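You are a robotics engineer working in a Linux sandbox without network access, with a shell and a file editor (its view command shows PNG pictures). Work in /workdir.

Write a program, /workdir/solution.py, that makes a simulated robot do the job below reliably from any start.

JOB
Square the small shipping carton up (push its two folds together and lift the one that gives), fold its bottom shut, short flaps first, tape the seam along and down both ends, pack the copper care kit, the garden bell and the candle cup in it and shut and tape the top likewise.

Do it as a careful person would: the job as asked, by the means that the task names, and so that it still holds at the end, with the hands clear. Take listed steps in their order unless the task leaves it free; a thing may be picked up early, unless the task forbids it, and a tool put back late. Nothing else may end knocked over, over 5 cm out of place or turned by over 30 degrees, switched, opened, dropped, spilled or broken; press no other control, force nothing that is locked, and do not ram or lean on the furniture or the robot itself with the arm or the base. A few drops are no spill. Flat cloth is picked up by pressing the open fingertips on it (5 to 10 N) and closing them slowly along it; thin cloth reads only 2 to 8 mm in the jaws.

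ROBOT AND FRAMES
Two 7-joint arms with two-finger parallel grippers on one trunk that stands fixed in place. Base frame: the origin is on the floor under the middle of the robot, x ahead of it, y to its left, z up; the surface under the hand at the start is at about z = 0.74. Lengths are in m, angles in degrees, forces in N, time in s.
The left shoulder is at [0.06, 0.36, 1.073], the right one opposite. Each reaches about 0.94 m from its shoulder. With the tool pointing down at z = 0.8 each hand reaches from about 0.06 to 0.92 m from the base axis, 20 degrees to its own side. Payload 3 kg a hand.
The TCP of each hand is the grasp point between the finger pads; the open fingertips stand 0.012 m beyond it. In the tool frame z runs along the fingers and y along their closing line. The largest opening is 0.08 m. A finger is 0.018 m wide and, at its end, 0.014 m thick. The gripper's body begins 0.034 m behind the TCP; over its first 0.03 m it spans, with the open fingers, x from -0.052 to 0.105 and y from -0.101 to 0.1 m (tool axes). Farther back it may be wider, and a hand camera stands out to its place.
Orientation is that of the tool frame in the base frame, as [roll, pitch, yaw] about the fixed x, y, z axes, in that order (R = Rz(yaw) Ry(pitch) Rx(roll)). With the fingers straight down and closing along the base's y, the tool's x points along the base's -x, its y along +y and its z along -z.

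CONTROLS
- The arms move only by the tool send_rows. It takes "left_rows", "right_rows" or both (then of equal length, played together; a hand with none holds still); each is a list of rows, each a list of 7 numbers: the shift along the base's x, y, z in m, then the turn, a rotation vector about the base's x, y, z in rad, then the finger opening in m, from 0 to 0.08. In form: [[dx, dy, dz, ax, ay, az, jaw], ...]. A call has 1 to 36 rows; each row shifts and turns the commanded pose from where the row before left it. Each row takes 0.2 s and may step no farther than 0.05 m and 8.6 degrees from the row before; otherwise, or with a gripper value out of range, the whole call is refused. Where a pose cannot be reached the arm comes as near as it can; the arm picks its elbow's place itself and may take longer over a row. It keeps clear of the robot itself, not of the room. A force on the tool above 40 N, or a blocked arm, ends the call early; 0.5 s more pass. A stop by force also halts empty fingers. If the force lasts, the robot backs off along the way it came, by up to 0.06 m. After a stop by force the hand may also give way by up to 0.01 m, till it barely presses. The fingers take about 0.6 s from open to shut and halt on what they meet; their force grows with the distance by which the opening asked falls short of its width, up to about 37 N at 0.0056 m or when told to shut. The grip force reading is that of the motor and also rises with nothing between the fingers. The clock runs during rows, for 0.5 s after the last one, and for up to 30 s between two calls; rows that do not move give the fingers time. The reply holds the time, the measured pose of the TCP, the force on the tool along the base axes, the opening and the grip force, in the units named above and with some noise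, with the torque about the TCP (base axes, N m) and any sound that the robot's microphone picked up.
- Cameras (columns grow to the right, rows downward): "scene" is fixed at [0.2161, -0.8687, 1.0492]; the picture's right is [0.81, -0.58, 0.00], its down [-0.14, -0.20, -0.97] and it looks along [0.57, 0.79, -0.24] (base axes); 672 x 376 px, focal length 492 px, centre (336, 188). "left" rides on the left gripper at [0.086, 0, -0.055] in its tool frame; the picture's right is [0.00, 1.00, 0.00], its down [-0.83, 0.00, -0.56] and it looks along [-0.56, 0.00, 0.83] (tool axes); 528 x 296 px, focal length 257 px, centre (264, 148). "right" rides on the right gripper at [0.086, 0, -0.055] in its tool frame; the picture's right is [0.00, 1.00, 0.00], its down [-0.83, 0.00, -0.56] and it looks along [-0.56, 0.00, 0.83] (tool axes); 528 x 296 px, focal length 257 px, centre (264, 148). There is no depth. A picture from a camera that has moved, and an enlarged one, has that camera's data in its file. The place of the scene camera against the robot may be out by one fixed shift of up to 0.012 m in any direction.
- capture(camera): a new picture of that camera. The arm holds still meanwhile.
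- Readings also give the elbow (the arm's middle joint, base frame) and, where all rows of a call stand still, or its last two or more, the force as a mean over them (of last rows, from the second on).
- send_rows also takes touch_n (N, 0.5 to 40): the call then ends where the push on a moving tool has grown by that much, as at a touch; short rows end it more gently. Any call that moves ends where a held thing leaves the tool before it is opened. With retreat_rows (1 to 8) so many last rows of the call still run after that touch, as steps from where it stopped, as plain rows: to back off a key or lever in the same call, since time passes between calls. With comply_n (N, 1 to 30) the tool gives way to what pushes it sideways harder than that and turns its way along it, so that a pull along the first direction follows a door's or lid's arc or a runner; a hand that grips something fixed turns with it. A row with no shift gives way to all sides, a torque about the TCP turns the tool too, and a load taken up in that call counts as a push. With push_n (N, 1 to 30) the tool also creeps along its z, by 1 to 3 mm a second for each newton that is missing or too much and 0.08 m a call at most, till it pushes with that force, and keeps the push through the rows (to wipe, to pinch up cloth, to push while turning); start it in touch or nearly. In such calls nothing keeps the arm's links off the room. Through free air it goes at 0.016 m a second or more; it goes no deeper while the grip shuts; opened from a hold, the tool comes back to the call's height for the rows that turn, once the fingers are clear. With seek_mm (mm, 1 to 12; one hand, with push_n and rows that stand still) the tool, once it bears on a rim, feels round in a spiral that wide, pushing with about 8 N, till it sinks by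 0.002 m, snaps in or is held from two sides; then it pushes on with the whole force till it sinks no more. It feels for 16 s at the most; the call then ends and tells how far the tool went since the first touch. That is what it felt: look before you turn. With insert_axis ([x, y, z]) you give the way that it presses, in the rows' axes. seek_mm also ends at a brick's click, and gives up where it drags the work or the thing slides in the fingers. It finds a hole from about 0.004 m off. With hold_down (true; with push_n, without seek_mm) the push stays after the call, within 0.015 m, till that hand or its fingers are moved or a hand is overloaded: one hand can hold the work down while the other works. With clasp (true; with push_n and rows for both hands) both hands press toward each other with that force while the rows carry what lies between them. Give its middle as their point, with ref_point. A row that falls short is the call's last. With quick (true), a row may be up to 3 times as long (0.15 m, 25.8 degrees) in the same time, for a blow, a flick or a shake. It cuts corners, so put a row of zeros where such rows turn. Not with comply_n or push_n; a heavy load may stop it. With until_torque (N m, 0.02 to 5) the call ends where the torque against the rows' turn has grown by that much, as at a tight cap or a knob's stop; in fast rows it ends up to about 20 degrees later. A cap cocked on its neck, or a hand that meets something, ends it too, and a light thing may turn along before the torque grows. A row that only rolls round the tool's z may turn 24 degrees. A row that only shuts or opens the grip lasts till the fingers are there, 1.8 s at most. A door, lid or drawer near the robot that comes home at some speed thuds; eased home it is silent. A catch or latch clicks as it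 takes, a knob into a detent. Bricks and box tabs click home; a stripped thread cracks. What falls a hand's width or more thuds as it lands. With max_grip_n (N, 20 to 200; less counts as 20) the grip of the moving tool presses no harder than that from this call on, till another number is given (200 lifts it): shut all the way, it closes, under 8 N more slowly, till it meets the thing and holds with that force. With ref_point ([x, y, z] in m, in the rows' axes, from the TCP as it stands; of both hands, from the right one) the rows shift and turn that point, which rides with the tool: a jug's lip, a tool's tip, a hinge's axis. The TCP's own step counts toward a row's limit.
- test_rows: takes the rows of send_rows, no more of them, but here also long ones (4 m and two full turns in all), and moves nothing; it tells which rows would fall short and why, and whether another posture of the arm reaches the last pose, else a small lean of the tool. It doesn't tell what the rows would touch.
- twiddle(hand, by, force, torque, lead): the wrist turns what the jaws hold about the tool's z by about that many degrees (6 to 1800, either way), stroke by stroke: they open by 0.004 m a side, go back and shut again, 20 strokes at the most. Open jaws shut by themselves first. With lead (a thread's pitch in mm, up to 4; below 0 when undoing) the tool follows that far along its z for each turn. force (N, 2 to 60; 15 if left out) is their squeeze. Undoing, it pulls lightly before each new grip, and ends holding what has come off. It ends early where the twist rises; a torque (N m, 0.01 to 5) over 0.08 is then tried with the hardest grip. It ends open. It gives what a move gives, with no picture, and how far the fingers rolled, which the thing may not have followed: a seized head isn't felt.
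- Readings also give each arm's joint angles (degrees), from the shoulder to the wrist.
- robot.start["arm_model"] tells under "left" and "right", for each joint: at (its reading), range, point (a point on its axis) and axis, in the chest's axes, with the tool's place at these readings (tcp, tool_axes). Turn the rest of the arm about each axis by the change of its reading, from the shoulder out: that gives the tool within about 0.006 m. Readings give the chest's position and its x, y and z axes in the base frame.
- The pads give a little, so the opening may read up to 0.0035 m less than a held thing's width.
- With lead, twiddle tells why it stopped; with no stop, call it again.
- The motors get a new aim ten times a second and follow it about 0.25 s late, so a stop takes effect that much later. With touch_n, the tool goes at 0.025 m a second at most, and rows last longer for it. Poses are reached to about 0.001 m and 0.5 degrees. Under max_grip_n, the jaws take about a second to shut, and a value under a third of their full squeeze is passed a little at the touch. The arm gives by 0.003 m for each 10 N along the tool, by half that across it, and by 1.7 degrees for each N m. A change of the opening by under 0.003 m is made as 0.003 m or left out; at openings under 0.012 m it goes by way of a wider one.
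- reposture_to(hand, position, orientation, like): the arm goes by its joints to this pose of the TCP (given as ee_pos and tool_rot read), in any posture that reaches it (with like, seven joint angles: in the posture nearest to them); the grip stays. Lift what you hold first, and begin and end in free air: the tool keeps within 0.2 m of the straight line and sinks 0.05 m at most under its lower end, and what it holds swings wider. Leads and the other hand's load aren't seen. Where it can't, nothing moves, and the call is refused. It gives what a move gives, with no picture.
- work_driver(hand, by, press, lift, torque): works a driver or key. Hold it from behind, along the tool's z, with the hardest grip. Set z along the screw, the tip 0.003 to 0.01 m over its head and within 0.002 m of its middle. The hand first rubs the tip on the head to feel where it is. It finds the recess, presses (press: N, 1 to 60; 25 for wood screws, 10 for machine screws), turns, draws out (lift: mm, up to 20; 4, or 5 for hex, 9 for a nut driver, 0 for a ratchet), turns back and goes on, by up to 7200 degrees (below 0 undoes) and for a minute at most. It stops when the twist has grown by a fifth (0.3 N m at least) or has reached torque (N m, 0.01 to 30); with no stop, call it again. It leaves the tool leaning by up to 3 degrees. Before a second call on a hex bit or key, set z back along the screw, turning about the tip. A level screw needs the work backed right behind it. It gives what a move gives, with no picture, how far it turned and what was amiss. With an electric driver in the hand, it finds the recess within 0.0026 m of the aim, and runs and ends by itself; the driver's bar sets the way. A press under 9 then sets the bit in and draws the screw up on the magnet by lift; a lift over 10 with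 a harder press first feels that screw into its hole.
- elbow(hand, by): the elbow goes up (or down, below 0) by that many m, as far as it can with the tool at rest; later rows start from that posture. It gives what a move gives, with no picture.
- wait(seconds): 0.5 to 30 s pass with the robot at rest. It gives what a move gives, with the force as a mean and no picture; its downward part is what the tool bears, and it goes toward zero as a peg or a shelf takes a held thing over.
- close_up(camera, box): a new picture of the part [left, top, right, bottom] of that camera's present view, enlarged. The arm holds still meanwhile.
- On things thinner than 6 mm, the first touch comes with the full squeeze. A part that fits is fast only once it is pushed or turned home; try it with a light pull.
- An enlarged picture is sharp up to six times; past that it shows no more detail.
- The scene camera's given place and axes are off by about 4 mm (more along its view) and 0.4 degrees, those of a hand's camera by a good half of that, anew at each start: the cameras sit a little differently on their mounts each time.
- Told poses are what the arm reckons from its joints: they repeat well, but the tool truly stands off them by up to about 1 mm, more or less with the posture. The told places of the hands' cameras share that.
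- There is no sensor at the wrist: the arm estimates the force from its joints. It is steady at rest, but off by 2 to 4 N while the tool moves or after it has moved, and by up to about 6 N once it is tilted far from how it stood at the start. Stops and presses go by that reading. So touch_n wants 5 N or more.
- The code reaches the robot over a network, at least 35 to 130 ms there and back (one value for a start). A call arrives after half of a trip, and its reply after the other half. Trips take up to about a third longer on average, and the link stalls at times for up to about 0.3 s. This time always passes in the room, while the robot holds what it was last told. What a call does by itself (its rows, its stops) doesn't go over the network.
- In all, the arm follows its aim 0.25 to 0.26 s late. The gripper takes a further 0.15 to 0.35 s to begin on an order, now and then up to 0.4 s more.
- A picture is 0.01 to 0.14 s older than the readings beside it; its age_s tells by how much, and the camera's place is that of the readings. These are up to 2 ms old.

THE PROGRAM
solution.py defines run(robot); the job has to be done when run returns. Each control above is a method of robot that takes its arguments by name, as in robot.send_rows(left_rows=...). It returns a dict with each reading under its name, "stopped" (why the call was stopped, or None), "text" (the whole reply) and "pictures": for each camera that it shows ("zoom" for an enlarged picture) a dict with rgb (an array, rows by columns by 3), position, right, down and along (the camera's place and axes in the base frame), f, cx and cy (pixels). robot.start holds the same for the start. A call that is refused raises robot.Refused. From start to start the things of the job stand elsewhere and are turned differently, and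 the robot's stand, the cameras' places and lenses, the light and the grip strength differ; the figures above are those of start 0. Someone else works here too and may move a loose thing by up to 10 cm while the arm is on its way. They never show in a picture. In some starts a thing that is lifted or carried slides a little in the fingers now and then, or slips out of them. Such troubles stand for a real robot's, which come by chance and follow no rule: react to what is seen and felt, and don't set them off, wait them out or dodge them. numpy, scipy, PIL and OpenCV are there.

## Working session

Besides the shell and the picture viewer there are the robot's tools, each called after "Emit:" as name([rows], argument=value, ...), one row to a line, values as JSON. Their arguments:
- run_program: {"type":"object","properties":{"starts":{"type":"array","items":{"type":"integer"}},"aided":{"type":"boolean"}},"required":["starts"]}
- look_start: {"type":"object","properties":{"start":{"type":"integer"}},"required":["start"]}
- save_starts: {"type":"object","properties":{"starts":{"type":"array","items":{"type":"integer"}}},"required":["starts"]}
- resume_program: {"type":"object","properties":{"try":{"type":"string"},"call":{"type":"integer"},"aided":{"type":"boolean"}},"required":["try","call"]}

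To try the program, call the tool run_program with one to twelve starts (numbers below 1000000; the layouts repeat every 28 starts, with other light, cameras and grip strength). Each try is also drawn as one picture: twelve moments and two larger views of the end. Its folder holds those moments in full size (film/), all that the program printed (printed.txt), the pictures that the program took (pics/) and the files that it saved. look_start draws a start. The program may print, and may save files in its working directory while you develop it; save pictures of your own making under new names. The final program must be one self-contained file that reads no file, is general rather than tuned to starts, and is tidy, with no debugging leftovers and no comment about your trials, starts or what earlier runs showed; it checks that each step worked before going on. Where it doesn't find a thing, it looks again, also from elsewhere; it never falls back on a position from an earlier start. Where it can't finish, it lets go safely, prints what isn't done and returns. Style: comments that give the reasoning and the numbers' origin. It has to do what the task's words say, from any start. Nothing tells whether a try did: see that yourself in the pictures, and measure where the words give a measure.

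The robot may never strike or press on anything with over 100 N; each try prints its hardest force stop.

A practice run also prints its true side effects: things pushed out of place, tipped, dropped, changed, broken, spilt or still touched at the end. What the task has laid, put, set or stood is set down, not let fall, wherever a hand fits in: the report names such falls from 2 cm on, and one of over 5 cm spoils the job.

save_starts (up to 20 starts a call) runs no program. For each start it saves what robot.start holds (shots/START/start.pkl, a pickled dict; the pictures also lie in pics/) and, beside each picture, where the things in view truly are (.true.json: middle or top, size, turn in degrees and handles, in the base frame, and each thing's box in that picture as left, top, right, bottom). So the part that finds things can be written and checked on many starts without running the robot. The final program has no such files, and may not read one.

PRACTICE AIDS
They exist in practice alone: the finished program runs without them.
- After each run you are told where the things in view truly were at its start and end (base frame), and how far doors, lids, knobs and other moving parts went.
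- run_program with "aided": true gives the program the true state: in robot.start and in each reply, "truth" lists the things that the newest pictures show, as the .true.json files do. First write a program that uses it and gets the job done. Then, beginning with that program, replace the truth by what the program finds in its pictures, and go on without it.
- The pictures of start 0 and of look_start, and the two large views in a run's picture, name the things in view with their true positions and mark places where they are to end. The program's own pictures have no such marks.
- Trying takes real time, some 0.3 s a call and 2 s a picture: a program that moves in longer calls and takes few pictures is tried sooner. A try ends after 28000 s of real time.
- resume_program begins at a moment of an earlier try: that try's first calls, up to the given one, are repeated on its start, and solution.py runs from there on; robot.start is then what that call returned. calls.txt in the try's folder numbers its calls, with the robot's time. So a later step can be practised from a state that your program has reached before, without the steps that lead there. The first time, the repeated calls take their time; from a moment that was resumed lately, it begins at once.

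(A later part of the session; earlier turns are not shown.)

Emit:
run_program(starts=[140,141,142,143,144,145,146,147,148,149,150,151])

```text
start 140: the program crashed; ended at 713 s after 431 calls; force stops 0; side effects: none; picture: runs/093_start140/film.png
truly, at the start (base frame, m): small shipping carton middle [0.715, -0.266, 0.742], turned -80.0 degrees; copper care kit middle [0.596, -0.058, 0.756], turned -92.0 degrees; small shipping carton inside top [0.667, -0.275, 0.818], turned -80.0 degrees; garden bell middle [0.69, 0.044, 0.765], turned 49.0 degrees; candle cup middle [0.774, -0.06, 0.759], turned 167.0 degrees; small shipping carton back bottom flap middle [0.65, -0.431, 0.751], turned to 0.0 degrees (shut 90.0, open 0.0); small shipping carton right bottom flap middle [0.66, -0.464, 0.744], turned to -0.0 degrees (shut 90.0, open 0.0); small shipping carton front bottom flap middle [0.623, -0.283, 0.742], turned to 0.0 degrees (shut 90.0, open 0.0); small shipping carton left bottom flap middle [0.621, -0.248, 0.748], turned to 0.0 degrees (shut 90.0, open 0.0); small shipping carton back wall middle [0.742, -0.414, 0.751], turned to 178.0 degrees (shut 90.0, open 0.0); small shipping carton right wall middle [0.748, -0.449, 0.744], turned to 2.0 degrees (shut 90.0, open 0.0); small shipping carton left wall middle [0.709, -0.232, 0.748], turned to 2.0 degrees (shut 90.0, open 0.0); small shipping carton back top flap middle [0.834, -0.397, 0.751], turned to 0.0 degrees (shut 90.0, open 0.0); small shipping carton right top flap middle [0.837, -0.432, 0.744], turned to -0.0 degrees (shut 90.0, open 0.0); small shipping carton front top flap middle [0.808, -0.25, 0.742], turned to 0.0 degrees (shut 90.0, open 0.0); small shipping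 carton left top flap middle [0.798, -0.216, 0.748], turned to 0.0 degrees (shut 90.0, open 0.0)
truly, at the end (base frame, m): small shipping carton middle [0.641, -0.021, 0.797], turned 1.0 degrees; garden bell middle [0.645, -0.132, 0.801], turned -115.0 degrees; red tape gun middle [0.871, -0.643, 0.769], turned 1.0 degrees; small shipping carton front top flap middle [0.641, -0.047, 0.881], turned to 42.8 degrees (shut 90.0, open 0.0); packing tape roll middle [1.07, -0.655, 0.764], turned -89.0 degrees; small shipping carton left top flap middle [0.571, -0.097, 0.846], turned to 94.6 degrees (shut 90.0, open 0.0); small shipping carton back top flap middle [0.649, -0.149, 0.881], turned to 42.0 degrees (shut 90.0, open 0.0); packing tape roll middle [1.11, -0.79, 0.764], turned -90.0 degrees; small shipping carton right top flap middle [0.719, -0.098, 0.847], turned to 93.8 degrees (shut 90.0, open 0.0); small shipping carton left wall middle [0.533, -0.1, 0.797], turned to 87.5 degrees (shut 90.0, open 0.0)
truly, parts that move: small shipping carton back bottom flap turns from 90 (shut) to 0 (open) degrees: 0 at the start, -4.9 to 90.5 on the way, 90 at the end; small shipping carton right bottom flap turns from 90 (shut) to 0 (open) degrees: -0 at the start, -0 to 161.8 on the way, 92.3 at the end; small shipping carton front bottom flap turns from 90 (shut) to 0 (open) degrees: 0 at the start, 0 to 90.4 on the way, 90 at the end; small shipping carton left bottom flap turns from 90 (shut) to 0 (open) degrees: 0 at the start, 0 to 157.3 on the way, 89.9 at the end; small shipping carton back wall turns from 90 (shut) to 0 (open) degrees: 178 at the start, 49.3 to 178 on the way, 92.5 at the end; small shipping carton right wall turns from 90 (shut) to 0 (open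) degrees: 2 at the start, 2 to 130.7 on the way, 87.5 at the end; small shipping carton left wall turns from 90 (shut) to 0 (open) degrees: 2 at the start, 2 to 130.7 on the way, 87.5 at the end; small shipping carton back top flap turns from 90 (shut) to 0 (open) degrees: 0 at the start, -119.6 to 90.4 on the way, 42 at the end
Trying to tape the top: a pose was out of reach
Getting clear: a pose was out of reach
Getting clear: a pose was out of reach
Getting clear: a pose was out of reach
Trying to tape the top: a pose was out of reach
Getting clear: a pose was out of reach
Getting clear: a pose was out of reach
Getting clear: a pose was out of reach
Getting clear: a pose was out of reach
Trying to tape the top: a pose was out of reach
Getting clear: a pose was out of reach
Getting clear: a pose was out of reach
Getting clear: a pose was out of reach
Getting clear: a pose was out of reach
Traceback (most recent call last):
  File "solution.py", line 1880, in run
    if not job.attempt(name, step):
           ~~~~~~~~~~~^^^^^^^^^^^^
  File "solution.py", line 1158, in attempt
    self.look_at_box()
    ~~~~~~~~~~~~~~~~^^
  File "solution.py", line 1250, in look_at_box
    self.box = find(self.eyes.shoot(*HANDS))
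               ~~~~^^^^^^^^^^^^^^^^^^^^^^^^^
  File "solution.py", line 1247, in find
    return self.eyes.find_box(views, [self.box] if expected is None else [expected, self.box])
           ~~~~~~~~~~~~~~~~~~^^^^^^^^^^^^^^^^^^^^^^^^^^^^^^^^^^^^^^^^^^^^^^^^^^^^^^^^^^^^^^^^^
  File "solution.py", line 713, in find_box
    box, met = self.fit_box(views, guess)
               ~~~~~~~~~~~~^^^^^^^^^^^^^^
  File "solution.py", line 739, in fit_box
    x, met = fit(views, lambda x: {"brown": box(x).shape()}, x, spread)
             ~~~^^^^^^^^^^^^^^^^^^^^^^^^^^^^^^^^^^^^^^^^^^^^^^^^^^^^^^^
  File "solution.py", line 574, in fit
    ends, between, spots, normals = view.outline(shape)
                                    ~~~~~~~~~~~~^^^^^^^
  File "solution.py", line 504, in outline
    keep = ((sample(drawn * self.free, inner) > 0.9) & (sample((1 - drawn) * self.free, outer) > 0.9))[0]
             ~~~~~~^^^^^^^^^^^^^^^^^^^^^^^^^^
  File "solution.py", line 423, in sample
    return cv2.remap(image, pixels[..., 0], pixels[..., 1], cv2.INTER_LINEAR)
           ~~~~~~~~~^^^^^^^^^^^^^^^^^^^^^^^^^^^^^^^^^^^^^^^^^^^^^^^^^^^^^^^^^
cv2.error: OpenCV(4.12.0) /io/opencv/modules/imgproc/src/imgwarp.cpp:1713: error: (-215:Assertion failed) dst.cols < SHRT_MAX && dst.rows < SHRT_MAX && src.cols < SHRT_MAX && src.rows < SHRT_MAX in function 'remap'

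start 141: the program ran to its end; ended at 168 s after 120 calls; force stops 0; side effects: none; picture: runs/093_start141/film.png
truly, at the start (base frame, m): small shipping carton middle [0.722, -0.187, 0.742], turned -94.0 degrees; copper care kit middle [0.641, 0.145, 0.756], turned -134.0 degrees; small shipping carton inside top [0.673, -0.184, 0.818], turned -94.0 degrees; garden bell middle [0.636, 0.006, 0.765], turned -126.0 degrees; candle cup middle [0.807, 0.145, 0.759], turned -129.0 degrees; small shipping carton back bottom flap middle [0.618, -0.33, 0.751], turned to 0.0 degrees (shut 90.0, open 0.0); small shipping carton front bottom flap middle [0.628, -0.181, 0.742], turned to 0.0 degrees (shut 90.0, open 0.0); small shipping carton left bottom flap middle [0.635, -0.146, 0.748], turned to 0.0 degrees (shut 90.0, open 0.0); small shipping carton right bottom flap middle [0.62, -0.365, 0.744], turned to -0.0 degrees (shut 90.0, open 0.0); small shipping carton back wall middle [0.712, -0.336, 0.751], turned to 178.0 degrees (shut 90.0, open 0.0); small shipping carton left wall middle [0.724, -0.152, 0.748], turned to 2.0 degrees (shut 90.0, open 0.0); small shipping carton back top flap middle [0.805, -0.343, 0.751], turned to 0.0 degrees (shut 90.0, open 0.0); small shipping carton front top flap middle [0.816, -0.193, 0.742], turned to 0.0 degrees (shut 90.0, open 0.0); small shipping carton left top flap middle [0.814, -0.158, 0.748], turned to 0.0 degrees (shut 90.0, open 0.0); red tape gun middle [0.729, -0.538, 0.769], turned -13.0 degrees
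truly, at the end (base frame, m): small shipping carton middle [0.693, -0.106, 0.742], turned -95.0 degrees; copper care kit middle [0.6, 0.218, 0.756], turned -89.0 degrees; small shipping carton inside top [0.644, -0.102, 0.818], turned -95.0 degrees; garden bell middle [0.78, 0.243, 0.765], turned -126.0 degrees; candle cup middle [0.691, 0.305, 0.759], turned -130.0 degrees
truly, parts that move: small shipping carton back bottom flap turns from 90 (shut) to 0 (open) degrees: 0 at the start, 0 to 0 on the way, 0 at the end; small shipping carton front bottom flap turns from 90 (shut) to 0 (open) degrees: 0 at the start, 0 to 0.1 on the way, 0.1 at the end; small shipping carton left bottom flap turns from 90 (shut) to 0 (open) degrees: 0 at the start, 0 to 0 on the way, 0 at the end; small shipping carton right bottom flap turns from 90 (shut) to 0 (open) degrees: -0 at the start, -0 to -0 on the way, -0 at the end; small shipping carton back wall turns from 90 (shut) to 0 (open) degrees: 178 at the start, 178 to 178 on the way, 178 at the end; small shipping carton left wall turns from 90 (shut) to 0 (open) degrees: 2 at the start, 2 to 2 on the way, 2 at the end; small shipping carton back top flap turns from 90 (shut) to 0 (open) degrees: 0 at the start, 0 to 0 on the way, 0 at the end; small shipping carton front top flap turns from 90 (shut) to 0 (open) degrees: 0 at the start, 0 to 0 on the way, 0 at the end
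Trying to square the carton up: the flat carton is not in sight
Trying to square the carton up: the flat carton is not in sight
Trying to square the carton up: the flat carton is not in sight
Trying to square the carton up: the flat carton is not in sight
Trying to square the carton up: the flat carton is not in sight
Trying to square the carton up: the flat carton is not in sight
Trying to square the carton up: the flat carton is not in sight
Trying to square the carton up: the flat carton is not in sight
Not done: square the carton up, stand it up, fold the bottom's short flaps, fold the bottom's long flaps, tape the bottom, turn the box over, spread the top's long flaps, pack the care kit, pack the bell, pack the cup, raise the top's long flaps, fold the top's short flaps, fold the top's long flaps, tape the top, put the tape gun back.

start 142: the program ran to its end; ended at 713 s after 401 calls; force stops 0; side effects: none; picture: runs/093_start142/film.png
truly, at the start (base frame, m): small shipping carton middle [0.74, -0.175, 0.742], turned -90.0 degrees; copper care kit middle [0.685, 0.122, 0.756], turned 26.0 degrees; small shipping carton inside top [0.69, -0.175, 0.818], turned -90.0 degrees; garden bell middle [0.784, 0.125, 0.765], turned -76.0 degrees; candle cup middle [0.805, 0.207, 0.759], turned 146.0 degrees; small shipping carton back bottom flap middle [0.646, -0.325, 0.751], turned to 0.0 degrees (shut 90.0, open 0.0); small shipping carton right bottom flap middle [0.65, -0.36, 0.744], turned to -0.0 degrees (shut 90.0, open 0.0); small shipping carton front bottom flap middle [0.646, -0.175, 0.742], turned to 0.0 degrees (shut 90.0, open 0.0); small shipping carton left bottom flap middle [0.65, -0.14, 0.748], turned to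 0.0 degrees (shut 90.0, open 0.0); small shipping carton back wall middle [0.74, -0.325, 0.751], turned to 178.0 degrees (shut 90.0, open 0.0); small shipping carton right wall middle [0.74, -0.36, 0.744], turned to 2.0 degrees (shut 90.0, open 0.0); small shipping carton left wall middle [0.74, -0.14, 0.748], turned to 2.0 degrees (shut 90.0, open 0.0); small shipping carton back top flap middle [0.834, -0.325, 0.751], turned to 0.0 degrees (shut 90.0, open 0.0); small shipping carton right top flap middle [0.83, -0.36, 0.744], turned to -0.0 degrees (shut 90.0, open 0.0); small shipping carton front top flap middle [0.834, -0.175, 0.742], turned to 0.0 degrees (shut 90.0, open 0.0); small shipping carton left top flap middle [0.83, -0.14, 0.748], turned to 0.0 degrees (shut 90.0, open 0.0)
truly, at the end (base frame, m): small shipping carton middle [0.679, -0.022, 0.797], turned 1.0 degrees; small shipping carton front top flap middle [0.679, -0.06, 0.853], turned to 90.4 degrees (shut 90.0, open 0.0); small shipping carton left top flap middle [0.609, -0.098, 0.846], turned to 94.8 degrees (shut 90.0, open 0.0); small shipping carton back top flap middle [0.686, -0.137, 0.853], turned to 90.1 degrees (shut 90.0, open 0.0); small shipping carton left wall middle [0.571, -0.1, 0.797], turned to 87.4 degrees (shut 90.0, open 0.0); small shipping carton back wall middle [0.687, -0.175, 0.797], turned to 92.6 degrees (shut 90.0, open 0.0)
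truly, parts that move: small shipping carton back bottom flap turns from 90 (shut) to 0 (open) degrees: 0 at the start, -4.9 to 90.5 on the way, 90 at the end; small shipping carton right bottom flap turns from 90 (shut) to 0 (open) degrees: -0 at the start, -0 to 161.7 on the way, 92.3 at the end; small shipping carton front bottom flap turns from 90 (shut) to 0 (open) degrees: 0 at the start, 0 to 90.4 on the way, 90 at the end; small shipping carton left bottom flap turns from 90 (shut) to 0 (open) degrees: 0 at the start, 0 to 157.9 on the way, 90.6 at the end; small shipping carton back wall turns from 90 (shut) to 0 (open) degrees: 178 at the start, 50.3 to 178 on the way, 92.6 at the end; small shipping carton right wall turns from 90 (shut) to 0 (open) degrees: 2 at the start, 2 to 129.7 on the way, 87.4 at the end; small shipping carton left wall turns from 90 (shut) to 0 (open) degrees: 2 at the start, 2 to 129.7 on the way, 87.4 at the end; small shipping carton back top flap turns from 90 (shut) to 0 (open) degrees: 0 at the start, -117.7 to 90.4 on the way, 90.1 at the end
The goods are packed and the carton is taped at both ends.

start 143: the program ran to its end; ended at 830 s after 458 calls; force stops 0; side effects: none; picture: runs/093_start143/film.png
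truly, at the start (base frame, m): small shipping carton middle [0.716, -0.219, 0.742], turned -64.0 degrees; copper care kit middle [0.749, 0.054, 0.756], turned -32.0 degrees; small shipping carton inside top [0.671, -0.24, 0.818], turned -64.0 degrees; garden bell middle [0.868, 0.016, 0.765], turned -12.0 degrees; candle cup middle [0.707, 0.174, 0.759], turned -45.0 degrees; small shipping carton front bottom flap middle [0.631, -0.26, 0.742], turned to 0.0 degrees (shut 90.0, open 0.0); small shipping carton left bottom flap middle [0.619, -0.226, 0.748], turned to 0.0 degrees (shut 90.0, open 0.0); small shipping carton back bottom flap middle [0.696, -0.394, 0.751], turned to 0.0 degrees (shut 90.0, open 0.0); small shipping carton right bottom flap middle [0.715, -0.424, 0.744], turned to -0.0 degrees (shut 90.0, open 0.0); small shipping carton left wall middle [0.7, -0.187, 0.748], turned to 2.0 degrees (shut 90.0, open 0.0); small shipping carton back wall middle [0.781, -0.354, 0.751], turned to 178.0 degrees (shut 90.0, open 0.0); small shipping carton left top flap middle [0.781, -0.148, 0.748], turned to 0.0 degrees (shut 90.0, open 0.0)
truly, at the end (base frame, m): small shipping carton middle [0.678, -0.024, 0.797], turned 1.0 degrees; small shipping carton front top flap middle [0.679, -0.062, 0.853], turned to 90.4 degrees (shut 90.0, open 0.0); small shipping carton left top flap middle [0.609, -0.1, 0.846], turned to 94.1 degrees (shut 90.0, open 0.0); small shipping carton back top flap middle [0.686, -0.139, 0.853], turned to 90.2 degrees (shut 90.0, open 0.0); small shipping carton left wall middle [0.571, -0.102, 0.797], turned to 87.5 degrees (shut 90.0, open 0.0); small shipping carton back wall middle [0.687, -0.177, 0.797], turned to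 92.5 degrees (shut 90.0, open 0.0)
truly, parts that move: small shipping carton front bottom flap turns from 90 (shut) to 0 (open) degrees: 0 at the start, 0 to 90.4 on the way, 90 at the end; small shipping carton left bottom flap turns from 90 (shut) to 0 (open) degrees: 0 at the start, 0 to 155.6 on the way, 89.7 at the end; small shipping carton back bottom flap turns from 90 (shut) to 0 (open) degrees: 0 at the start, -4.8 to 90.4 on the way, 90 at the end; small shipping carton right bottom flap turns from 90 (shut) to 0 (open) degrees: -0 at the start, -0 to 163.1 on the way, 93.2 at the end; small shipping carton left wall turns from 90 (shut) to 0 (open) degrees: 2 at the start, 2 to 129.9 on the way, 87.5 at the end; small shipping carton back wall turns from 90 (shut) to 0 (open) degrees: 178 at the start, 50.1 to 178 on the way, 92.5 at the end; small shipping carton left top flap turns from 90 (shut) to 0 (open) degrees: 0 at the start, -0.1 to 158.3 on the way, 94.1 at the end; small shipping carton front top flap turns from 90 (shut) to 0 (open) degrees: 0 at the start, -118.5 to 90.4 on the way, 90.4 at the end
Trying to move the goods aside: stopped in row 5 (left hand): the held thing left the tool; the commanded pose is now the measured one
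Trying to move the goods aside: stopped in row 5 (left hand): the held thing left the tool; the commanded pose is now the measured one
Trying to pack the bell: the bell does not lie as it was seen
The goods are packed and the carton is taped at both ends.

start 144: the program ran to its end; ended at 176 s after 113 calls; force stops 0; side effects: none; picture: runs/093_start144/film.png
truly, at the start (base frame, m): small shipping carton middle [0.74, -0.125, 0.742], turned -90.0 degrees; copper care kit middle [0.681, 0.082, 0.756], turned -103.0 degrees; small shipping carton inside top [0.69, -0.125, 0.818], turned -90.0 degrees; garden bell middle [0.877, 0.151, 0.765], turned -125.0 degrees; candle cup middle [0.784, 0.282, 0.759], turned -101.0 degrees; small shipping carton back bottom flap middle [0.646, -0.275, 0.751], turned to 0.0 degrees (shut 90.0, open 0.0); small shipping carton right bottom flap middle [0.65, -0.31, 0.744], turned to -0.0 degrees (shut 90.0, open 0.0); small shipping carton back wall middle [0.74, -0.275, 0.751], turned to 178.0 degrees (shut 90.0, open 0.0); small shipping carton front bottom flap middle [0.646, -0.125, 0.742], turned to 0.0 degrees (shut 90.0, open 0.0); small shipping carton left bottom flap middle [0.65, -0.09, 0.748], turned to 0.0 degrees (shut 90.0, open 0.0); small shipping carton left wall middle [0.74, -0.09, 0.748], turned to 2.0 degrees (shut 90.0, open 0.0); small shipping carton back top flap middle [0.834, -0.275, 0.751], turned to 0.0 degrees (shut 90.0, open 0.0); small shipping carton front top flap middle [0.834, -0.125, 0.742], turned to 0.0 degrees (shut 90.0, open 0.0); small shipping carton left top flap middle [0.83, -0.09, 0.748], turned to 0.0 degrees (shut 90.0, open 0.0); red tape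 gun middle [0.774, -0.556, 0.769], turned 10.0 degrees
truly, at the end (base frame, m): small shipping carton middle [0.74, -0.125, 0.742], turned -90.0 degrees; copper care kit middle [0.681, 0.082, 0.756], turned -103.0 degrees; small shipping carton inside top [0.69, -0.125, 0.818], turned -90.0 degrees; garden bell middle [0.69, 0.211, 0.765], turned -125.0 degrees; candle cup middle [0.784, 0.282, 0.759], turned -101.0 degrees
truly, parts that move: small shipping carton back bottom flap turns from 90 (shut) to 0 (open) degrees: 0 at the start, 0 to 0 on the way, 0 at the end; small shipping carton right bottom flap turns from 90 (shut) to 0 (open) degrees: -0 at the start, -0 to -0 on the way, -0 at the end; small shipping carton back wall turns from 90 (shut) to 0 (open) degrees: 178 at the start, 178 to 178 on the way, 178 at the end; small shipping carton front bottom flap turns from 90 (shut) to 0 (open) degrees: 0 at the start, 0 to 0 on the way, 0 at the end; small shipping carton left bottom flap turns from 90 (shut) to 0 (open) degrees: 0 at the start, 0 to 0 on the way, 0 at the end; small shipping carton left wall turns from 90 (shut) to 0 (open) degrees: 2 at the start, 2 to 2 on the way, 2 at the end; small shipping carton back top flap turns from 90 (shut) to 0 (open) degrees: 0 at the start, 0 to 0 on the way, 0 at the end; small shipping carton front top flap turns from 90 (shut) to 0 (open) degrees: 0 at the start, 0 to 0 on the way, 0 at the end
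Trying to move the goods aside: the kit does not lie as it was seen
Trying to move the goods aside: the kit does not lie as it was seen
Trying to move the goods aside: the kit does not lie as it was seen
Trying to move the goods aside: the kit does not lie as it was seen
Trying to move the goods aside: the kit does not lie as it was seen
Trying to move the goods aside: the kit does not lie as it was seen
Trying to move the goods aside: the kit does not lie as it was seen
Trying to move the goods aside: the kit does not lie as it was seen
Not done: move the goods aside, square the carton up, stand it up, fold the bottom's short flaps, fold the bottom's long flaps, tape the bottom, turn the box over, spread the top's long flaps, pack the care kit, pack the bell, pack the cup, raise the top's long flaps, fold the top's short flaps, fold the top's long flaps, tape the top, put the tape gun back.

start 145: the program ran to its end; ended at 725 s after 404 calls; force stops 0; side effects: none; picture: runs/093_start145/film.png
truly, at the start (base frame, m): small shipping carton middle [0.702, -0.107, 0.742], turned -67.0 degrees; copper care kit middle [0.73, 0.305, 0.756], turned -64.0 degrees; small shipping carton inside top [0.657, -0.126, 0.818], turned -67.0 degrees; garden bell middle [0.745, 0.08, 0.765], turned 8.0 degrees; candle cup middle [0.614, 0.137, 0.759], turned 120.0 degrees; small shipping carton back bottom flap middle [0.674, -0.281, 0.751], turned to 0.0 degrees (shut 90.0, open 0.0); small shipping carton front bottom flap middle [0.616, -0.143, 0.742], turned to 0.0 degrees (shut 90.0, open 0.0); small shipping carton left bottom flap middle [0.606, -0.109, 0.748], turned to 0.0 degrees (shut 90.0, open 0.0); small shipping carton right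 bottom flap middle [0.691, -0.312, 0.744], turned to -0.0 degrees (shut 90.0, open 0.0); small shipping carton left top flap middle [0.772, -0.039, 0.748], turned to 0.0 degrees (shut 90.0, open 0.0); small shipping carton left wall middle [0.689, -0.074, 0.748], turned to 2.0 degrees (shut 90.0, open 0.0); small shipping carton back wall middle [0.761, -0.245, 0.751], turned to 178.0 degrees (shut 90.0, open 0.0); small shipping carton front top flap middle [0.789, -0.07, 0.742], turned to 0.0 degrees (shut 90.0, open 0.0); small shipping carton right wall middle [0.774, -0.277, 0.744], turned to 2.0 degrees (shut 90.0, open 0.0)
truly, at the end (base frame, m): small shipping carton middle [0.676, -0.025, 0.797], turned 1.0 degrees; small shipping carton front top flap middle [0.676, -0.063, 0.853], turned to 90.4 degrees (shut 90.0, open 0.0); small shipping carton left top flap middle [0.607, -0.101, 0.847], turned to 93.7 degrees (shut 90.0, open 0.0); small shipping carton back top flap middle [0.684, -0.14, 0.853], turned to 90.2 degrees (shut 90.0, open 0.0); small shipping carton left wall middle [0.568, -0.103, 0.797], turned to 87.4 degrees (shut 90.0, open 0.0); small shipping carton back wall middle [0.685, -0.178, 0.797], turned to 92.6 degrees (shut 90.0, open 0.0)
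truly, parts that move: small shipping carton back bottom flap turns from 90 (shut) to 0 (open) degrees: 0 at the start, -5.1 to 90.5 on the way, 90 at the end; small shipping carton front bottom flap turns from 90 (shut) to 0 (open) degrees: 0 at the start, 0 to 90.4 on the way, 90 at the end; small shipping carton left bottom flap turns from 90 (shut) to 0 (open) degrees: 0 at the start, 0 to 156.1 on the way, 89.8 at the end; small shipping carton right bottom flap turns from 90 (shut) to 0 (open) degrees: -0 at the start, -0 to 163.7 on the way, 93.3 at the end; small shipping carton left top flap turns from 90 (shut) to 0 (open) degrees: 0 at the start, -0.1 to 157.7 on the way, 93.7 at the end; small shipping carton left wall turns from 90 (shut) to 0 (open) degrees: 2 at the start, 2 to 130.3 on the way, 87.4 at the end; small shipping carton back wall turns from 90 (shut) to 0 (open) degrees: 178 at the start, 49.7 to 178 on the way, 92.6 at the end; small shipping carton front top flap turns from 90 (shut) to 0 (open) degrees: 0 at the start, -117.8 to 90.4 on the way, 90.4 at the end
The goods are packed and the carton is taped at both ends.

start 146: the program ran to its end; ended at 721 s after 413 calls; force stops 0; side effects: none; picture: runs/093_start146/film.png
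truly, at the start (base frame, m): small shipping carton middle [0.748, -0.161, 0.742], turned -90.0 degrees; copper care kit middle [0.725, 0.039, 0.756], turned 18.0 degrees; small shipping carton inside top [0.698, -0.161, 0.818], turned -90.0 degrees; garden bell middle [0.837, 0.063, 0.765], turned -103.0 degrees; candle cup middle [0.73, 0.147, 0.759], turned -70.0 degrees; small shipping carton back bottom flap middle [0.654, -0.311, 0.751], turned to 0.0 degrees (shut 90.0, open 0.0); small shipping carton right bottom flap middle [0.658, -0.347, 0.744], turned to -0.0 degrees (shut 90.0, open 0.0); small shipping carton front bottom flap middle [0.654, -0.162, 0.742], turned to 0.0 degrees (shut 90.0, open 0.0); small shipping carton left bottom flap middle [0.658, -0.126, 0.748], turned to 0.0 degrees (shut 90.0, open 0.0); small shipping carton back wall middle [0.748, -0.311, 0.751], turned to 178.0 degrees (shut 90.0, open 0.0); small shipping carton right wall middle [0.748, -0.347, 0.744], turned to 2.0 degrees (shut 90.0, open 0.0); small shipping carton left wall middle [0.748, -0.126, 0.748], turned to 2.0 degrees (shut 90.0, open 0.0)
truly, at the end (base frame, m): small shipping carton middle [0.676, -0.023, 0.797], turned 1.0 degrees; small shipping carton front top flap middle [0.677, -0.061, 0.853], turned to 90.4 degrees (shut 90.0, open 0.0); small shipping carton left top flap middle [0.607, -0.1, 0.846], turned to 94.7 degrees (shut 90.0, open 0.0); small shipping carton back top flap middle [0.685, -0.138, 0.853], turned to 90.2 degrees (shut 90.0, open 0.0); small shipping carton left wall middle [0.569, -0.102, 0.797], turned to 87.4 degrees (shut 90.0, open 0.0); small shipping carton back wall middle [0.685, -0.177, 0.797], turned to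 92.6 degrees (shut 90.0, open 0.0)
truly, parts that move: small shipping carton back bottom flap turns from 90 (shut) to 0 (open) degrees: 0 at the start, -4.3 to 90.4 on the way, 90 at the end; small shipping carton right bottom flap turns from 90 (shut) to 0 (open) degrees: -0 at the start, -0 to 158.2 on the way, 90.4 at the end; small shipping carton front bottom flap turns from 90 (shut) to 0 (open) degrees: 0 at the start, 0 to 90.4 on the way, 90 at the end; small shipping carton left bottom flap turns from 90 (shut) to 0 (open) degrees: 0 at the start, 0 to 160.9 on the way, 92.1 at the end; small shipping carton back wall turns from 90 (shut) to 0 (open) degrees: 178 at the start, 49.7 to 178 on the way, 92.6 at the end; small shipping carton right wall turns from 90 (shut) to 0 (open) degrees: 2 at the start, 2 to 130.3 on the way, 87.4 at the end; small shipping carton left wall turns from 90 (shut) to 0 (open) degrees: 2 at the start, 2 to 130.3 on the way, 87.4 at the end; small shipping carton left top flap turns from 90 (shut) to 0 (open) degrees: 0 at the start, -0.1 to 159.7 on the way, 94.7 at the end
The goods are packed and the carton is taped at both ends.

start 147: the program ran to its end; ended at 856 s after 483 calls; force stops 0; side effects: none; picture: runs/093_start147/film.png
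truly, at the start (base frame, m): small shipping carton middle [0.76, -0.193, 0.742], turned -91.0 degrees; copper care kit middle [0.8, 0.232, 0.756], turned 109.0 degrees; small shipping carton inside top [0.711, -0.192, 0.818], turned -91.0 degrees; garden bell middle [0.777, 0.04, 0.765], turned -12.0 degrees; candle cup middle [0.704, 0.251, 0.759], turned 57.0 degrees; small shipping carton back bottom flap middle [0.664, -0.341, 0.751], turned to 0.0 degrees (shut 90.0, open 0.0); small shipping carton front bottom flap middle [0.666, -0.191, 0.742], turned to 0.0 degrees (shut 90.0, open 0.0); small shipping carton right bottom flap middle [0.667, -0.376, 0.744], turned to -0.0 degrees (shut 90.0, open 0.0); small shipping carton left bottom flap middle [0.671, -0.156, 0.748], turned to 0.0 degrees (shut 90.0, open 0.0); small shipping carton back wall middle [0.758, -0.343, 0.751], turned to 178.0 degrees (shut 90.0, open 0.0); small shipping carton right wall middle [0.757, -0.378, 0.744], turned to 2.0 degrees (shut 90.0, open 0.0); small shipping carton left wall middle [0.761, -0.158, 0.748], turned to 2.0 degrees (shut 90.0, open 0.0); small shipping carton back top flap middle [0.852, -0.344, 0.751], turned to 0.0 degrees (shut 90.0, open 0.0); small shipping carton right top flap middle [0.847, -0.379, 0.744], turned to -0.0 degrees (shut 90.0, open 0.0); small shipping carton front top flap middle [0.854, -0.194, 0.742], turned to 0.0 degrees (shut 90.0, open 0.0); small shipping carton left top flap middle [0.851, -0.159, 0.748], turned to 0.0 degrees (shut 90.0, open 0.0)
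truly, at the end (base frame, m): small shipping carton middle [0.661, -0.025, 0.797], turned 1.0 degrees; small shipping carton front top flap middle [0.662, -0.064, 0.853], turned to 90.4 degrees (shut 90.0, open 0.0); small shipping carton back top flap middle [0.67, -0.141, 0.853], turned to 90.2 degrees (shut 90.0, open 0.0); small shipping carton left top flap middle [0.592, -0.102, 0.846], turned to 94.5 degrees (shut 90.0, open 0.0); small shipping carton back wall middle [0.671, -0.179, 0.797], turned to 92.5 degrees (shut 90.0, open 0.0); small shipping carton left wall middle [0.554, -0.105, 0.797], turned to 87.5 degrees (shut 90.0, open 0.0)
truly, parts that move: small shipping carton back bottom flap turns from 90 (shut) to 0 (open) degrees: 0 at the start, -4.3 to 90.4 on the way, 90 at the end; small shipping carton front bottom flap turns from 90 (shut) to 0 (open) degrees: 0 at the start, 0 to 90.4 on the way, 90 at the end; small shipping carton right bottom flap turns from 90 (shut) to 0 (open) degrees: -0 at the start, -0 to 156.8 on the way, 90 at the end; small shipping carton left bottom flap turns from 90 (shut) to 0 (open) degrees: 0 at the start, 0 to 161.3 on the way, 92.4 at the end; small shipping carton back wall turns from 90 (shut) to 0 (open) degrees: 178 at the start, 49.2 to 178 on the way, 92.5 at the end; small shipping carton right wall turns from 90 (shut) to 0 (open) degrees: 2 at the start, 2 to 130.8 on the way, 87.5 at the end; small shipping carton left wall turns from 90 (shut) to 0 (open) degrees: 2 at the start, 2 to 130.8 on the way, 87.5 at the end; small shipping carton back top flap turns from 90 (shut) to 0 (open) degrees: 0 at the start, -119.3 to 90.4 on the way, 90.2 at the end
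Trying to tape the bottom: stopped in row 4 (right hand): the held thing left the tool; the commanded pose is now the measured one
Trying to tape the top: stopped in row 5 (right hand): the held thing left the tool; the commanded pose is now the measured one
Trying to tape the top: stopped in row 5 (right hand): the held thing left the tool; the commanded pose is now the measured one
The goods are packed and the carton is taped at both ends.

start 148: the program ran to its end; ended at 730 s after 416 calls; force stops 1, the hardest at 40 N; side effects: none; picture: runs/093_start148/film.png
truly, at the start (base frame, m): small shipping carton middle [0.691, -0.146, 0.742], turned -74.0 degrees; copper care kit middle [0.8, 0.209, 0.756], turned -37.0 degrees; small shipping carton inside top [0.644, -0.16, 0.818], turned -74.0 degrees; garden bell middle [0.849, 0.036, 0.765], turned -115.0 degrees; candle cup middle [0.674, 0.238, 0.759], turned 140.0 degrees; small shipping carton left bottom flap middle [0.595, -0.137, 0.748], turned to 0.0 degrees (shut 90.0, open 0.0); small shipping carton front bottom flap middle [0.601, -0.172, 0.742], turned to 0.0 degrees (shut 90.0, open 0.0); small shipping carton back bottom flap middle [0.643, -0.316, 0.751], turned to 0.0 degrees (shut 90.0, open 0.0); small shipping carton left wall middle [0.681, -0.112, 0.748], turned to 2.0 degrees (shut 90.0, open 0.0); small shipping carton right bottom flap middle [0.656, -0.349, 0.744], turned to -0.0 degrees (shut 90.0, open 0.0); small shipping carton back wall middle [0.733, -0.29, 0.751], turned to 178.0 degrees (shut 90.0, open 0.0); small shipping carton right wall middle [0.743, -0.324, 0.744], turned to 2.0 degrees (shut 90.0, open 0.0); small shipping carton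 left top flap middle [0.768, -0.087, 0.748], turned to 0.0 degrees (shut 90.0, open 0.0); small shipping carton front top flap middle [0.781, -0.12, 0.742], turned to 0.0 degrees (shut 90.0, open 0.0); small shipping carton back top flap middle [0.823, -0.264, 0.751], turned to 0.0 degrees (shut 90.0, open 0.0)
truly, at the end (base frame, m): small shipping carton middle [0.675, -0.022, 0.797], turned 1.0 degrees; small shipping carton front top flap middle [0.676, -0.061, 0.853], turned to 90.4 degrees (shut 90.0, open 0.0); small shipping carton left top flap middle [0.606, -0.099, 0.847], turned to 92.9 degrees (shut 90.0, open 0.0); small shipping carton back top flap middle [0.684, -0.138, 0.853], turned to 90.2 degrees (shut 90.0, open 0.0); small shipping carton left wall middle [0.568, -0.101, 0.797], turned to 87.5 degrees (shut 90.0, open 0.0); small shipping carton back wall middle [0.684, -0.176, 0.797], turned to 92.5 degrees (shut 90.0, open 0.0)
truly, parts that move: small shipping carton left bottom flap turns from 90 (shut) to 0 (open) degrees: 0 at the start, 0 to 165.4 on the way, 94.7 at the end; small shipping carton front bottom flap turns from 90 (shut) to 0 (open) degrees: 0 at the start, 0 to 90.5 on the way, 90 at the end; small shipping carton back bottom flap turns from 90 (shut) to 0 (open) degrees: 0 at the start, -4.6 to 90.4 on the way, 90 at the end; small shipping carton left wall turns from 90 (shut) to 0 (open) degrees: 2 at the start, 2 to 130.4 on the way, 87.5 at the end; small shipping carton right bottom flap turns from 90 (shut) to 0 (open) degrees: -0 at the start, -0 to 153.9 on the way, 89.7 at the end; small shipping carton back wall turns from 90 (shut) to 0 (open) degrees: 178 at the start, 49.6 to 178 on the way, 92.5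 at the end; small shipping carton right wall turns from 90 (shut) to 0 (open) degrees: 2 at the start, 2 to 130.4 on the way, 87.5 at the end; small shipping carton left top flap turns from 90 (shut) to 0 (open) degrees: 0 at the start, 0 to 156.7 on the way, 92.9 at the end
Trying to square the carton up: stopped in row 5 (left hand): the force on the tool passed its limit at 40 N (the readings are from after the stop); the commanded pose is now the measured one
The goods are packed and the carton is taped at both ends.

start 149: the program ran to its end; ended at 513 s after 351 calls; force stops 0; side effects: none; picture: runs/093_start149/film.png
truly, at the start (base frame, m): small shipping carton middle [0.748, -0.157, 0.742], turned -107.0 degrees; copper care kit middle [0.671, 0.113, 0.756], turned 24.0 degrees; small shipping carton inside top [0.701, -0.142, 0.818], turned -107.0 degrees; garden bell middle [0.774, 0.007, 0.765], turned 107.0 degrees; candle cup middle [0.554, 0.14, 0.759], turned -154.0 degrees; small shipping carton back bottom flap middle [0.614, -0.272, 0.751], turned to 0.0 degrees (shut 90.0, open 0.0); small shipping carton right bottom flap middle [0.607, -0.307, 0.744], turned to -0.0 degrees (shut 90.0, open 0.0); small shipping carton back wall middle [0.703, -0.3, 0.751], turned to 178.0 degrees (shut 90.0, open 0.0); small shipping carton front bottom flap middle [0.658, -0.129, 0.742], turned to 0.0 degrees (shut 90.0, open 0.0); small shipping carton left bottom flap middle [0.673, -0.097, 0.748], turned to 0.0 degrees (shut 90.0, open 0.0); small shipping carton left wall middle [0.758, -0.123, 0.748], turned to 2.0 degrees (shut 90.0, open 0.0); small shipping carton back top flap middle [0.793, -0.328, 0.751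], turned to 0.0 degrees (shut 90.0, open 0.0)
truly, at the end (base frame, m): small shipping carton middle [0.672, -0.022, 0.871], turned -179.0 degrees; copper care kit middle [0.6, 0.246, 0.756], turned 90.0 degrees; small shipping carton inside top [0.672, -0.099, 0.921], turned -179.0 degrees; garden bell middle [0.781, 0.196, 0.765], turned 107.0 degrees; candle cup middle [0.688, 0.269, 0.759], turned 175.0 degrees; small shipping carton back bottom flap middle [0.666, -0.145, 0.95], turned to 53.3 degrees (shut 90.0, open 0.0); small shipping carton front bottom flap middle [0.672, -0.052, 0.95], turned to 53.4 degrees (shut 90.0, open 0.0); small shipping carton right bottom flap middle [0.595, -0.101, 0.921], turned to 93.7 degrees (shut 90.0, open 0.0); small shipping carton back wall middle [0.667, -0.175, 0.871], turned to 92.6 degrees (shut 90.0, open 0.0); small shipping carton right wall middle [0.557, -0.1, 0.871], turned to 87.4 degrees (shut 90.0, open 0.0); small shipping carton left bottom flap middle [0.743, -0.096, 0.92], turned to 95.4 degrees (shut 90.0, open 0.0); red tape gun middle [0.67, -0.349, 0.789], turned -62.0 degrees
truly, parts that move: small shipping carton back bottom flap turns from 90 (shut) to 0 (open) degrees: 0 at the start, -4.9 to 90.4 on the way, 53.3 at the end; small shipping carton right bottom flap turns from 90 (shut) to 0 (open) degrees: -0 at the start, -0 to 158.1 on the way, 93.7 at the end; small shipping carton back wall turns from 90 (shut) to 0 (open) degrees: 178 at the start, 49.8 to 178 on the way, 92.6 at the end; small shipping carton front bottom flap turns from 90 (shut) to 0 (open) degrees: 0 at the start, 0 to 90.5 on the way, 53.4 at the end; small shipping carton left bottom flap turns from 90 (shut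) to 0 (open) degrees: 0 at the start, 0 to 161.8 on the way, 95.4 at the end; small shipping carton left wall turns from 90 (shut) to 0 (open) degrees: 2 at the start, 2 to 130.2 on the way, 87.4 at the end; small shipping carton back top flap turns from 90 (shut) to 0 (open) degrees: 0 at the start, -0.8 to 3.3 on the way, 1.3 at the end; small shipping carton left top flap turns from 90 (shut) to 0 (open) degrees: 0 at the start, 0 to 0 on the way, 0 at the end
Trying to tape the bottom: stopped in row 13 (right hand): the held thing left the tool; the commanded pose is now the measured one
Trying to tape the bottom: the tape gun is not in sight
Trying to tape the bottom: the tape gun is not in sight
Trying to tape the bottom: the tape gun is not in sight
Trying to tape the bottom: the tape gun is not in sight
Trying to tape the bottom: the tape gun is not in sight
Trying to tape the bottom: the tape gun is not in sight
Trying to tape the bottom: the tape gun is not in sight
Not done: tape the bottom, turn the box over, spread the top's long flaps, pack the care kit, pack the bell, pack the cup, raise the top's long flaps, fold the top's short flaps, fold the top's long flaps, tape the top, put the tape gun back.

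start 150: the program ran to its end; ended at 783 s after 450 calls; force stops 0; side effects: none; picture: runs/093_start150/film.png
truly, at the start (base frame, m): small shipping carton middle [0.702, -0.207, 0.742], turned -99.0 degrees; copper care kit middle [0.6, 0.014, 0.756], turned 36.0 degrees; small shipping carton inside top [0.653, -0.199, 0.818], turned -99.0 degrees; garden bell middle [0.704, -0.023, 0.765], turned 57.0 degrees; candle cup middle [0.632, 0.205, 0.759], turned 98.0 degrees; small shipping carton back bottom flap middle [0.585, -0.34, 0.751], turned to 0.0 degrees (shut 90.0, open 0.0); small shipping carton right bottom flap middle [0.583, -0.375, 0.744], turned to -0.0 degrees (shut 90.0, open 0.0); small shipping carton front bottom flap middle [0.609, -0.192, 0.742], turned to 0.0 degrees (shut 90.0, open 0.0); small shipping carton left bottom flap middle [0.619, -0.158, 0.748], turned to 0.0 degrees (shut 90.0, open 0.0); small shipping carton back wall middle [0.678, -0.355, 0.751], turned to 178.0 degrees (shut 90.0, open 0.0); small shipping carton right wall middle [0.672, -0.389, 0.744], turned to 2.0 degrees (shut 90.0, open 0.0); small shipping carton left wall middle [0.707, -0.172, 0.748], turned to 2.0 degrees (shut 90.0, open 0.0); small shipping carton back top flap middle [0.77, -0.37, 0.751], turned to 0.0 degrees (shut 90.0, open 0.0); small shipping carton left top flap middle [0.796, -0.186, 0.748], turned to 0.0 degrees (shut 90.0, open 0.0); small shipping carton right top flap middle [0.761, -0.404, 0.744], turned to -0.0 degrees (shut 90.0, open 0.0)
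truly, at the end (base frame, m): small shipping carton middle [0.678, -0.023, 0.797], turned 1.0 degrees; small shipping carton front top flap middle [0.679, -0.061, 0.853], turned to 90.4 degrees (shut 90.0, open 0.0); small shipping carton left top flap middle [0.609, -0.099, 0.847], turned to 93.7 degrees (shut 90.0, open 0.0); small shipping carton back top flap middle [0.687, -0.138, 0.853], turned to 90.2 degrees (shut 90.0, open 0.0); small shipping carton left wall middle [0.571, -0.102, 0.797], turned to 87.4 degrees (shut 90.0, open 0.0); small shipping carton back wall middle [0.687, -0.176, 0.797], turned to 92.6 degrees (shut 90.0, open 0.0)
truly, parts that move: small shipping carton back bottom flap turns from 90 (shut) to 0 (open) degrees: 0 at the start, -4.3 to 90.5 on the way, 90 at the end; small shipping carton right bottom flap turns from 90 (shut) to 0 (open) degrees: -0 at the start, -0 to 162.7 on the way, 92.7 at the end; small shipping carton front bottom flap turns from 90 (shut) to 0 (open) degrees: 0 at the start, 0 to 90.4 on the way, 90 at the end; small shipping carton left bottom flap turns from 90 (shut) to 0 (open) degrees: 0 at the start, 0 to 156.3 on the way, 89.8 at the end; small shipping carton back wall turns from 90 (shut) to 0 (open) degrees: 178 at the start, 49.8 to 178 on the way, 92.6 at the end; small shipping carton right wall turns from 90 (shut) to 0 (open) degrees: 2 at the start, 2 to 130.2 on the way, 87.4 at the end; small shipping carton left wall turns from 90 (shut) to 0 (open) degrees: 2 at the start, 2 to 130.2 on the way, 87.4 at the end; small shipping carton back top flap turns from 90 (shut) to 0 (open) degrees: 0 at the start, -118.6 to 90.4 on the way, 90.2 at the end
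Trying to tape the bottom: stopped in row 5 (right hand): the held thing left the tool; the commanded pose is now the measured one
Trying to pack the bell: stopped in row 5 (left hand): the held thing left the tool; the commanded pose is now the measured one
The goods are packed and the carton is taped at both ends.

start 151: the program ran to its end; ended at 725 s after 420 calls; force stops 0; side effects: none; picture: runs/093_start151/film.png
truly, at the start (base frame, m): small shipping carton middle [0.733, -0.1, 0.742], turned -97.0 degrees; copper care kit middle [0.812, 0.115, 0.756], turned 89.0 degrees; small shipping carton inside top [0.684, -0.094, 0.818], turned -97.0 degrees; garden bell middle [0.703, 0.185, 0.765], turned 130.0 degrees; candle cup middle [0.595, 0.115, 0.759], turned 153.0 degrees; small shipping carton back bottom flap middle [0.621, -0.237, 0.751], turned to 0.0 degrees (shut 90.0, open 0.0); small shipping carton right bottom flap middle [0.62, -0.272, 0.744], turned to -0.0 degrees (shut 90.0, open 0.0); small shipping carton front bottom flap middle [0.64, -0.088, 0.742], turned to 0.0 degrees (shut 90.0, open 0.0); small shipping carton back wall middle [0.714, -0.249, 0.751], turned to 178.0 degrees (shut 90.0, open 0.0); small shipping carton left bottom flap middle [0.649, -0.054, 0.748], turned to 0.0 degrees (shut 90.0, open 0.0); small shipping carton left wall middle [0.738, -0.066, 0.748], turned to 2.0 degrees (shut 90.0, open 0.0); small shipping carton back top flap middle [0.807, -0.261, 0.751], turned to 0.0 degrees (shut 90.0, open 0.0)
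truly, at the end (base frame, m): small shipping carton middle [0.676, -0.023, 0.797], turned 1.0 degrees; small shipping carton front top flap middle [0.677, -0.061, 0.853], turned to 90.4 degrees (shut 90.0, open 0.0); small shipping carton left top flap middle [0.607, -0.099, 0.846], turned to 94.0 degrees (shut 90.0, open 0.0); small shipping carton back top flap middle [0.684, -0.138, 0.853], turned to 90.2 degrees (shut 90.0, open 0.0); small shipping carton left wall middle [0.568, -0.101, 0.797], turned to 87.5 degrees (shut 90.0, open 0.0); small shipping carton back wall middle [0.685, -0.176, 0.797], turned to 92.5 degrees (shut 90.0, open 0.0)
truly, parts that move: small shipping carton back bottom flap turns from 90 (shut) to 0 (open) degrees: 0 at the start, -4.7 to 90.5 on the way, 90 at the end; small shipping carton right bottom flap turns from 90 (shut) to 0 (open) degrees: -0 at the start, -0 to 162.2 on the way, 92.5 at the end; small shipping carton front bottom flap turns from 90 (shut) to 0 (open) degrees: 0 at the start, 0 to 90.4 on the way, 90 at the end; small shipping carton back wall turns from 90 (shut) to 0 (open) degrees: 178 at the start, 49.5 to 178 on the way, 92.5 at the end; small shipping carton left bottom flap turns from 90 (shut) to 0 (open) degrees: 0 at the start, 0 to 157.2 on the way, 90.1 at the end; small shipping carton left wall turns from 90 (shut) to 0 (open) degrees: 2 at the start, 2 to 130.5 on the way, 87.5 at the end; small shipping carton back top flap turns from 90 (shut) to 0 (open) degrees: 0 at the start, -118.9 to 90.4 on the way, 90.2 at the end; small shipping carton left top flap turns from 90 (shut) to 0 (open) degrees: 0 at the start, 0 to 158.5 on the way, 94 at the end
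Trying to pack the care kit: a finger came down on the kit
The goods are packed and the carton is taped at both ends.
```

View /workdir/runs/093_start140/film.png

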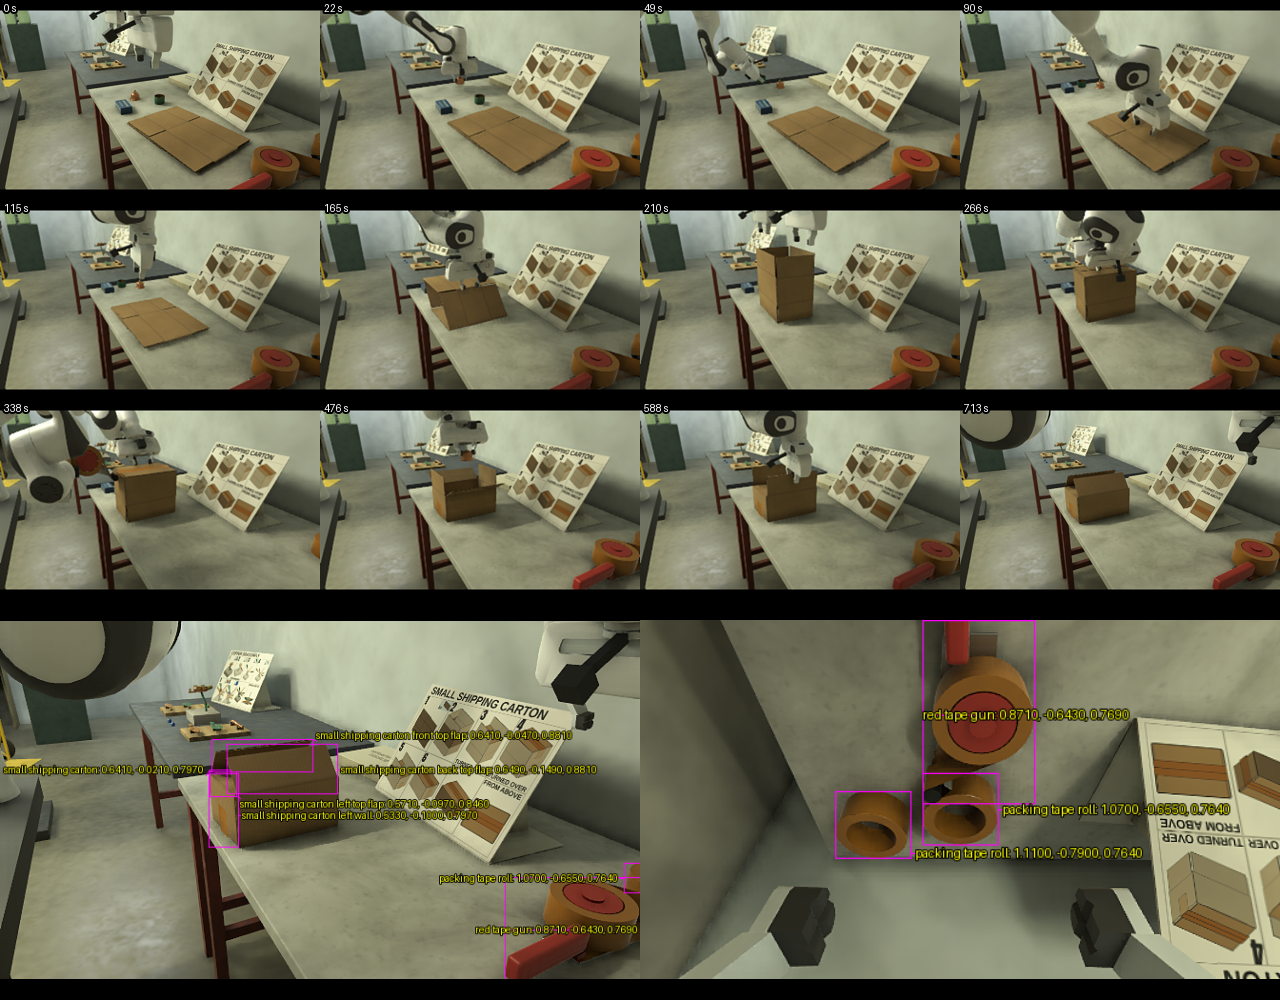

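```bash
cd /workdir && cat tools/sh.py; ls runs/093_start140; ls runs/093_start140/pics | tail -30 | tr '\n' ' '; tail -n 75 runs/093_start140/calls.txt | cut -c1-150
```

```text
import sys,glob
exec(open('/workdir/vis/lib.py').read())
d=glob.glob(f'runs/{sys.argv[1]}*')[0]; ns=sys.argv[4:]
fs=[glob.glob(f'{d}/pics/{int(n):03d}_*.png')[0] for n in ns]
sheet([loadpic(f)['rgb'] for f in fs],cols=int(sys.argv[2]),scale=float(sys.argv[3]),labels=ns)
calls.txt
film
film.png
pics
printed.txt
solution.py
438_right.json 438_right.png 440_right.json 440_right.png 442_right.json 442_right.png 452_left.json 452_left.png 453_right.json 453_right.png 454_left.json 454_left.png 455_right.json 455_right.png 457_left.json 457_left.png 458_right.json 458_right.png 462_left.json 462_left.png 463_right.json 463_right.png 465_right.json 465_right.png 467_right.json 467_right.png 477_left.json 477_left.png 478_right.json 478_right.png 357 619.6 s send_rows
358 619.7 s capture
359 619.7 s capture
360 620.0 s capture
361 620.1 s capture
362 622.6 s send_rows
363 622.7 s capture
364 622.7 s capture
365 625.1 s send_rows
366 627.5 s send_rows
367 627.5 s capture
368 627.5 s capture
369 630.3 s send_rows
370 630.4 s capture
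371 633.4 s send_rows
372 633.5 s capture
373 635.0 s send_rows
374 636.0 s send_rows
375 639.1 s send_rows
376 640.5 s send_rows
377 643.2 s send_rows
378 646.0 s send_rows
379 647.5 s send_rows
380 651.5 s send_rows
381 653.3 s reposture_to
382 653.4 s capture
383 653.4 s capture
384 653.7 s capture
385 653.8 s capture
386 656.4 s send_rows
387 656.4 s capture
388 656.5 s capture
389 659.0 s send_rows
390 661.4 s send_rows
391 661.4 s capture
392 661.5 s capture
393 664.3 s send_rows
394 664.3 s capture
395 667.3 s send_rows
396 667.4 s capture
397 669.0 s send_rows
398 669.7 s send_rows
399 672.7 s send_rows
400 674.0 s send_rows
401 676.7 s send_rows
402 679.5 s send_rows
403 680.5 s reposture_to
404 681.2 s send_rows
405 682.6 s send_rows
406 682.7 s capture
407 682.7 s capture
408 683.1 s capture
409 683.1 s capture
410 685.7 s send_rows
411 685.8 s capture
412 685.8 s capture
413 688.4 s send_rows
414 690.8 s send_rows
415 690.8 s capture
416 690.9 s capture
417 694.6 s send_rows
418 694.7 s capture
419 697.7 s send_rows
420 697.8 s capture
421 699.6 s send_rows
422 700.3 s send_rows
423 703.3 s send_rows
424 704.4 s send_rows
425 707.2 s send_rows
426 709.9 s send_rows
427 711.1 s reposture_to
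428 712.0 s send_rows
429 713.2 s send_rows
430 713.3 s capture
431 713.3 s capture
```

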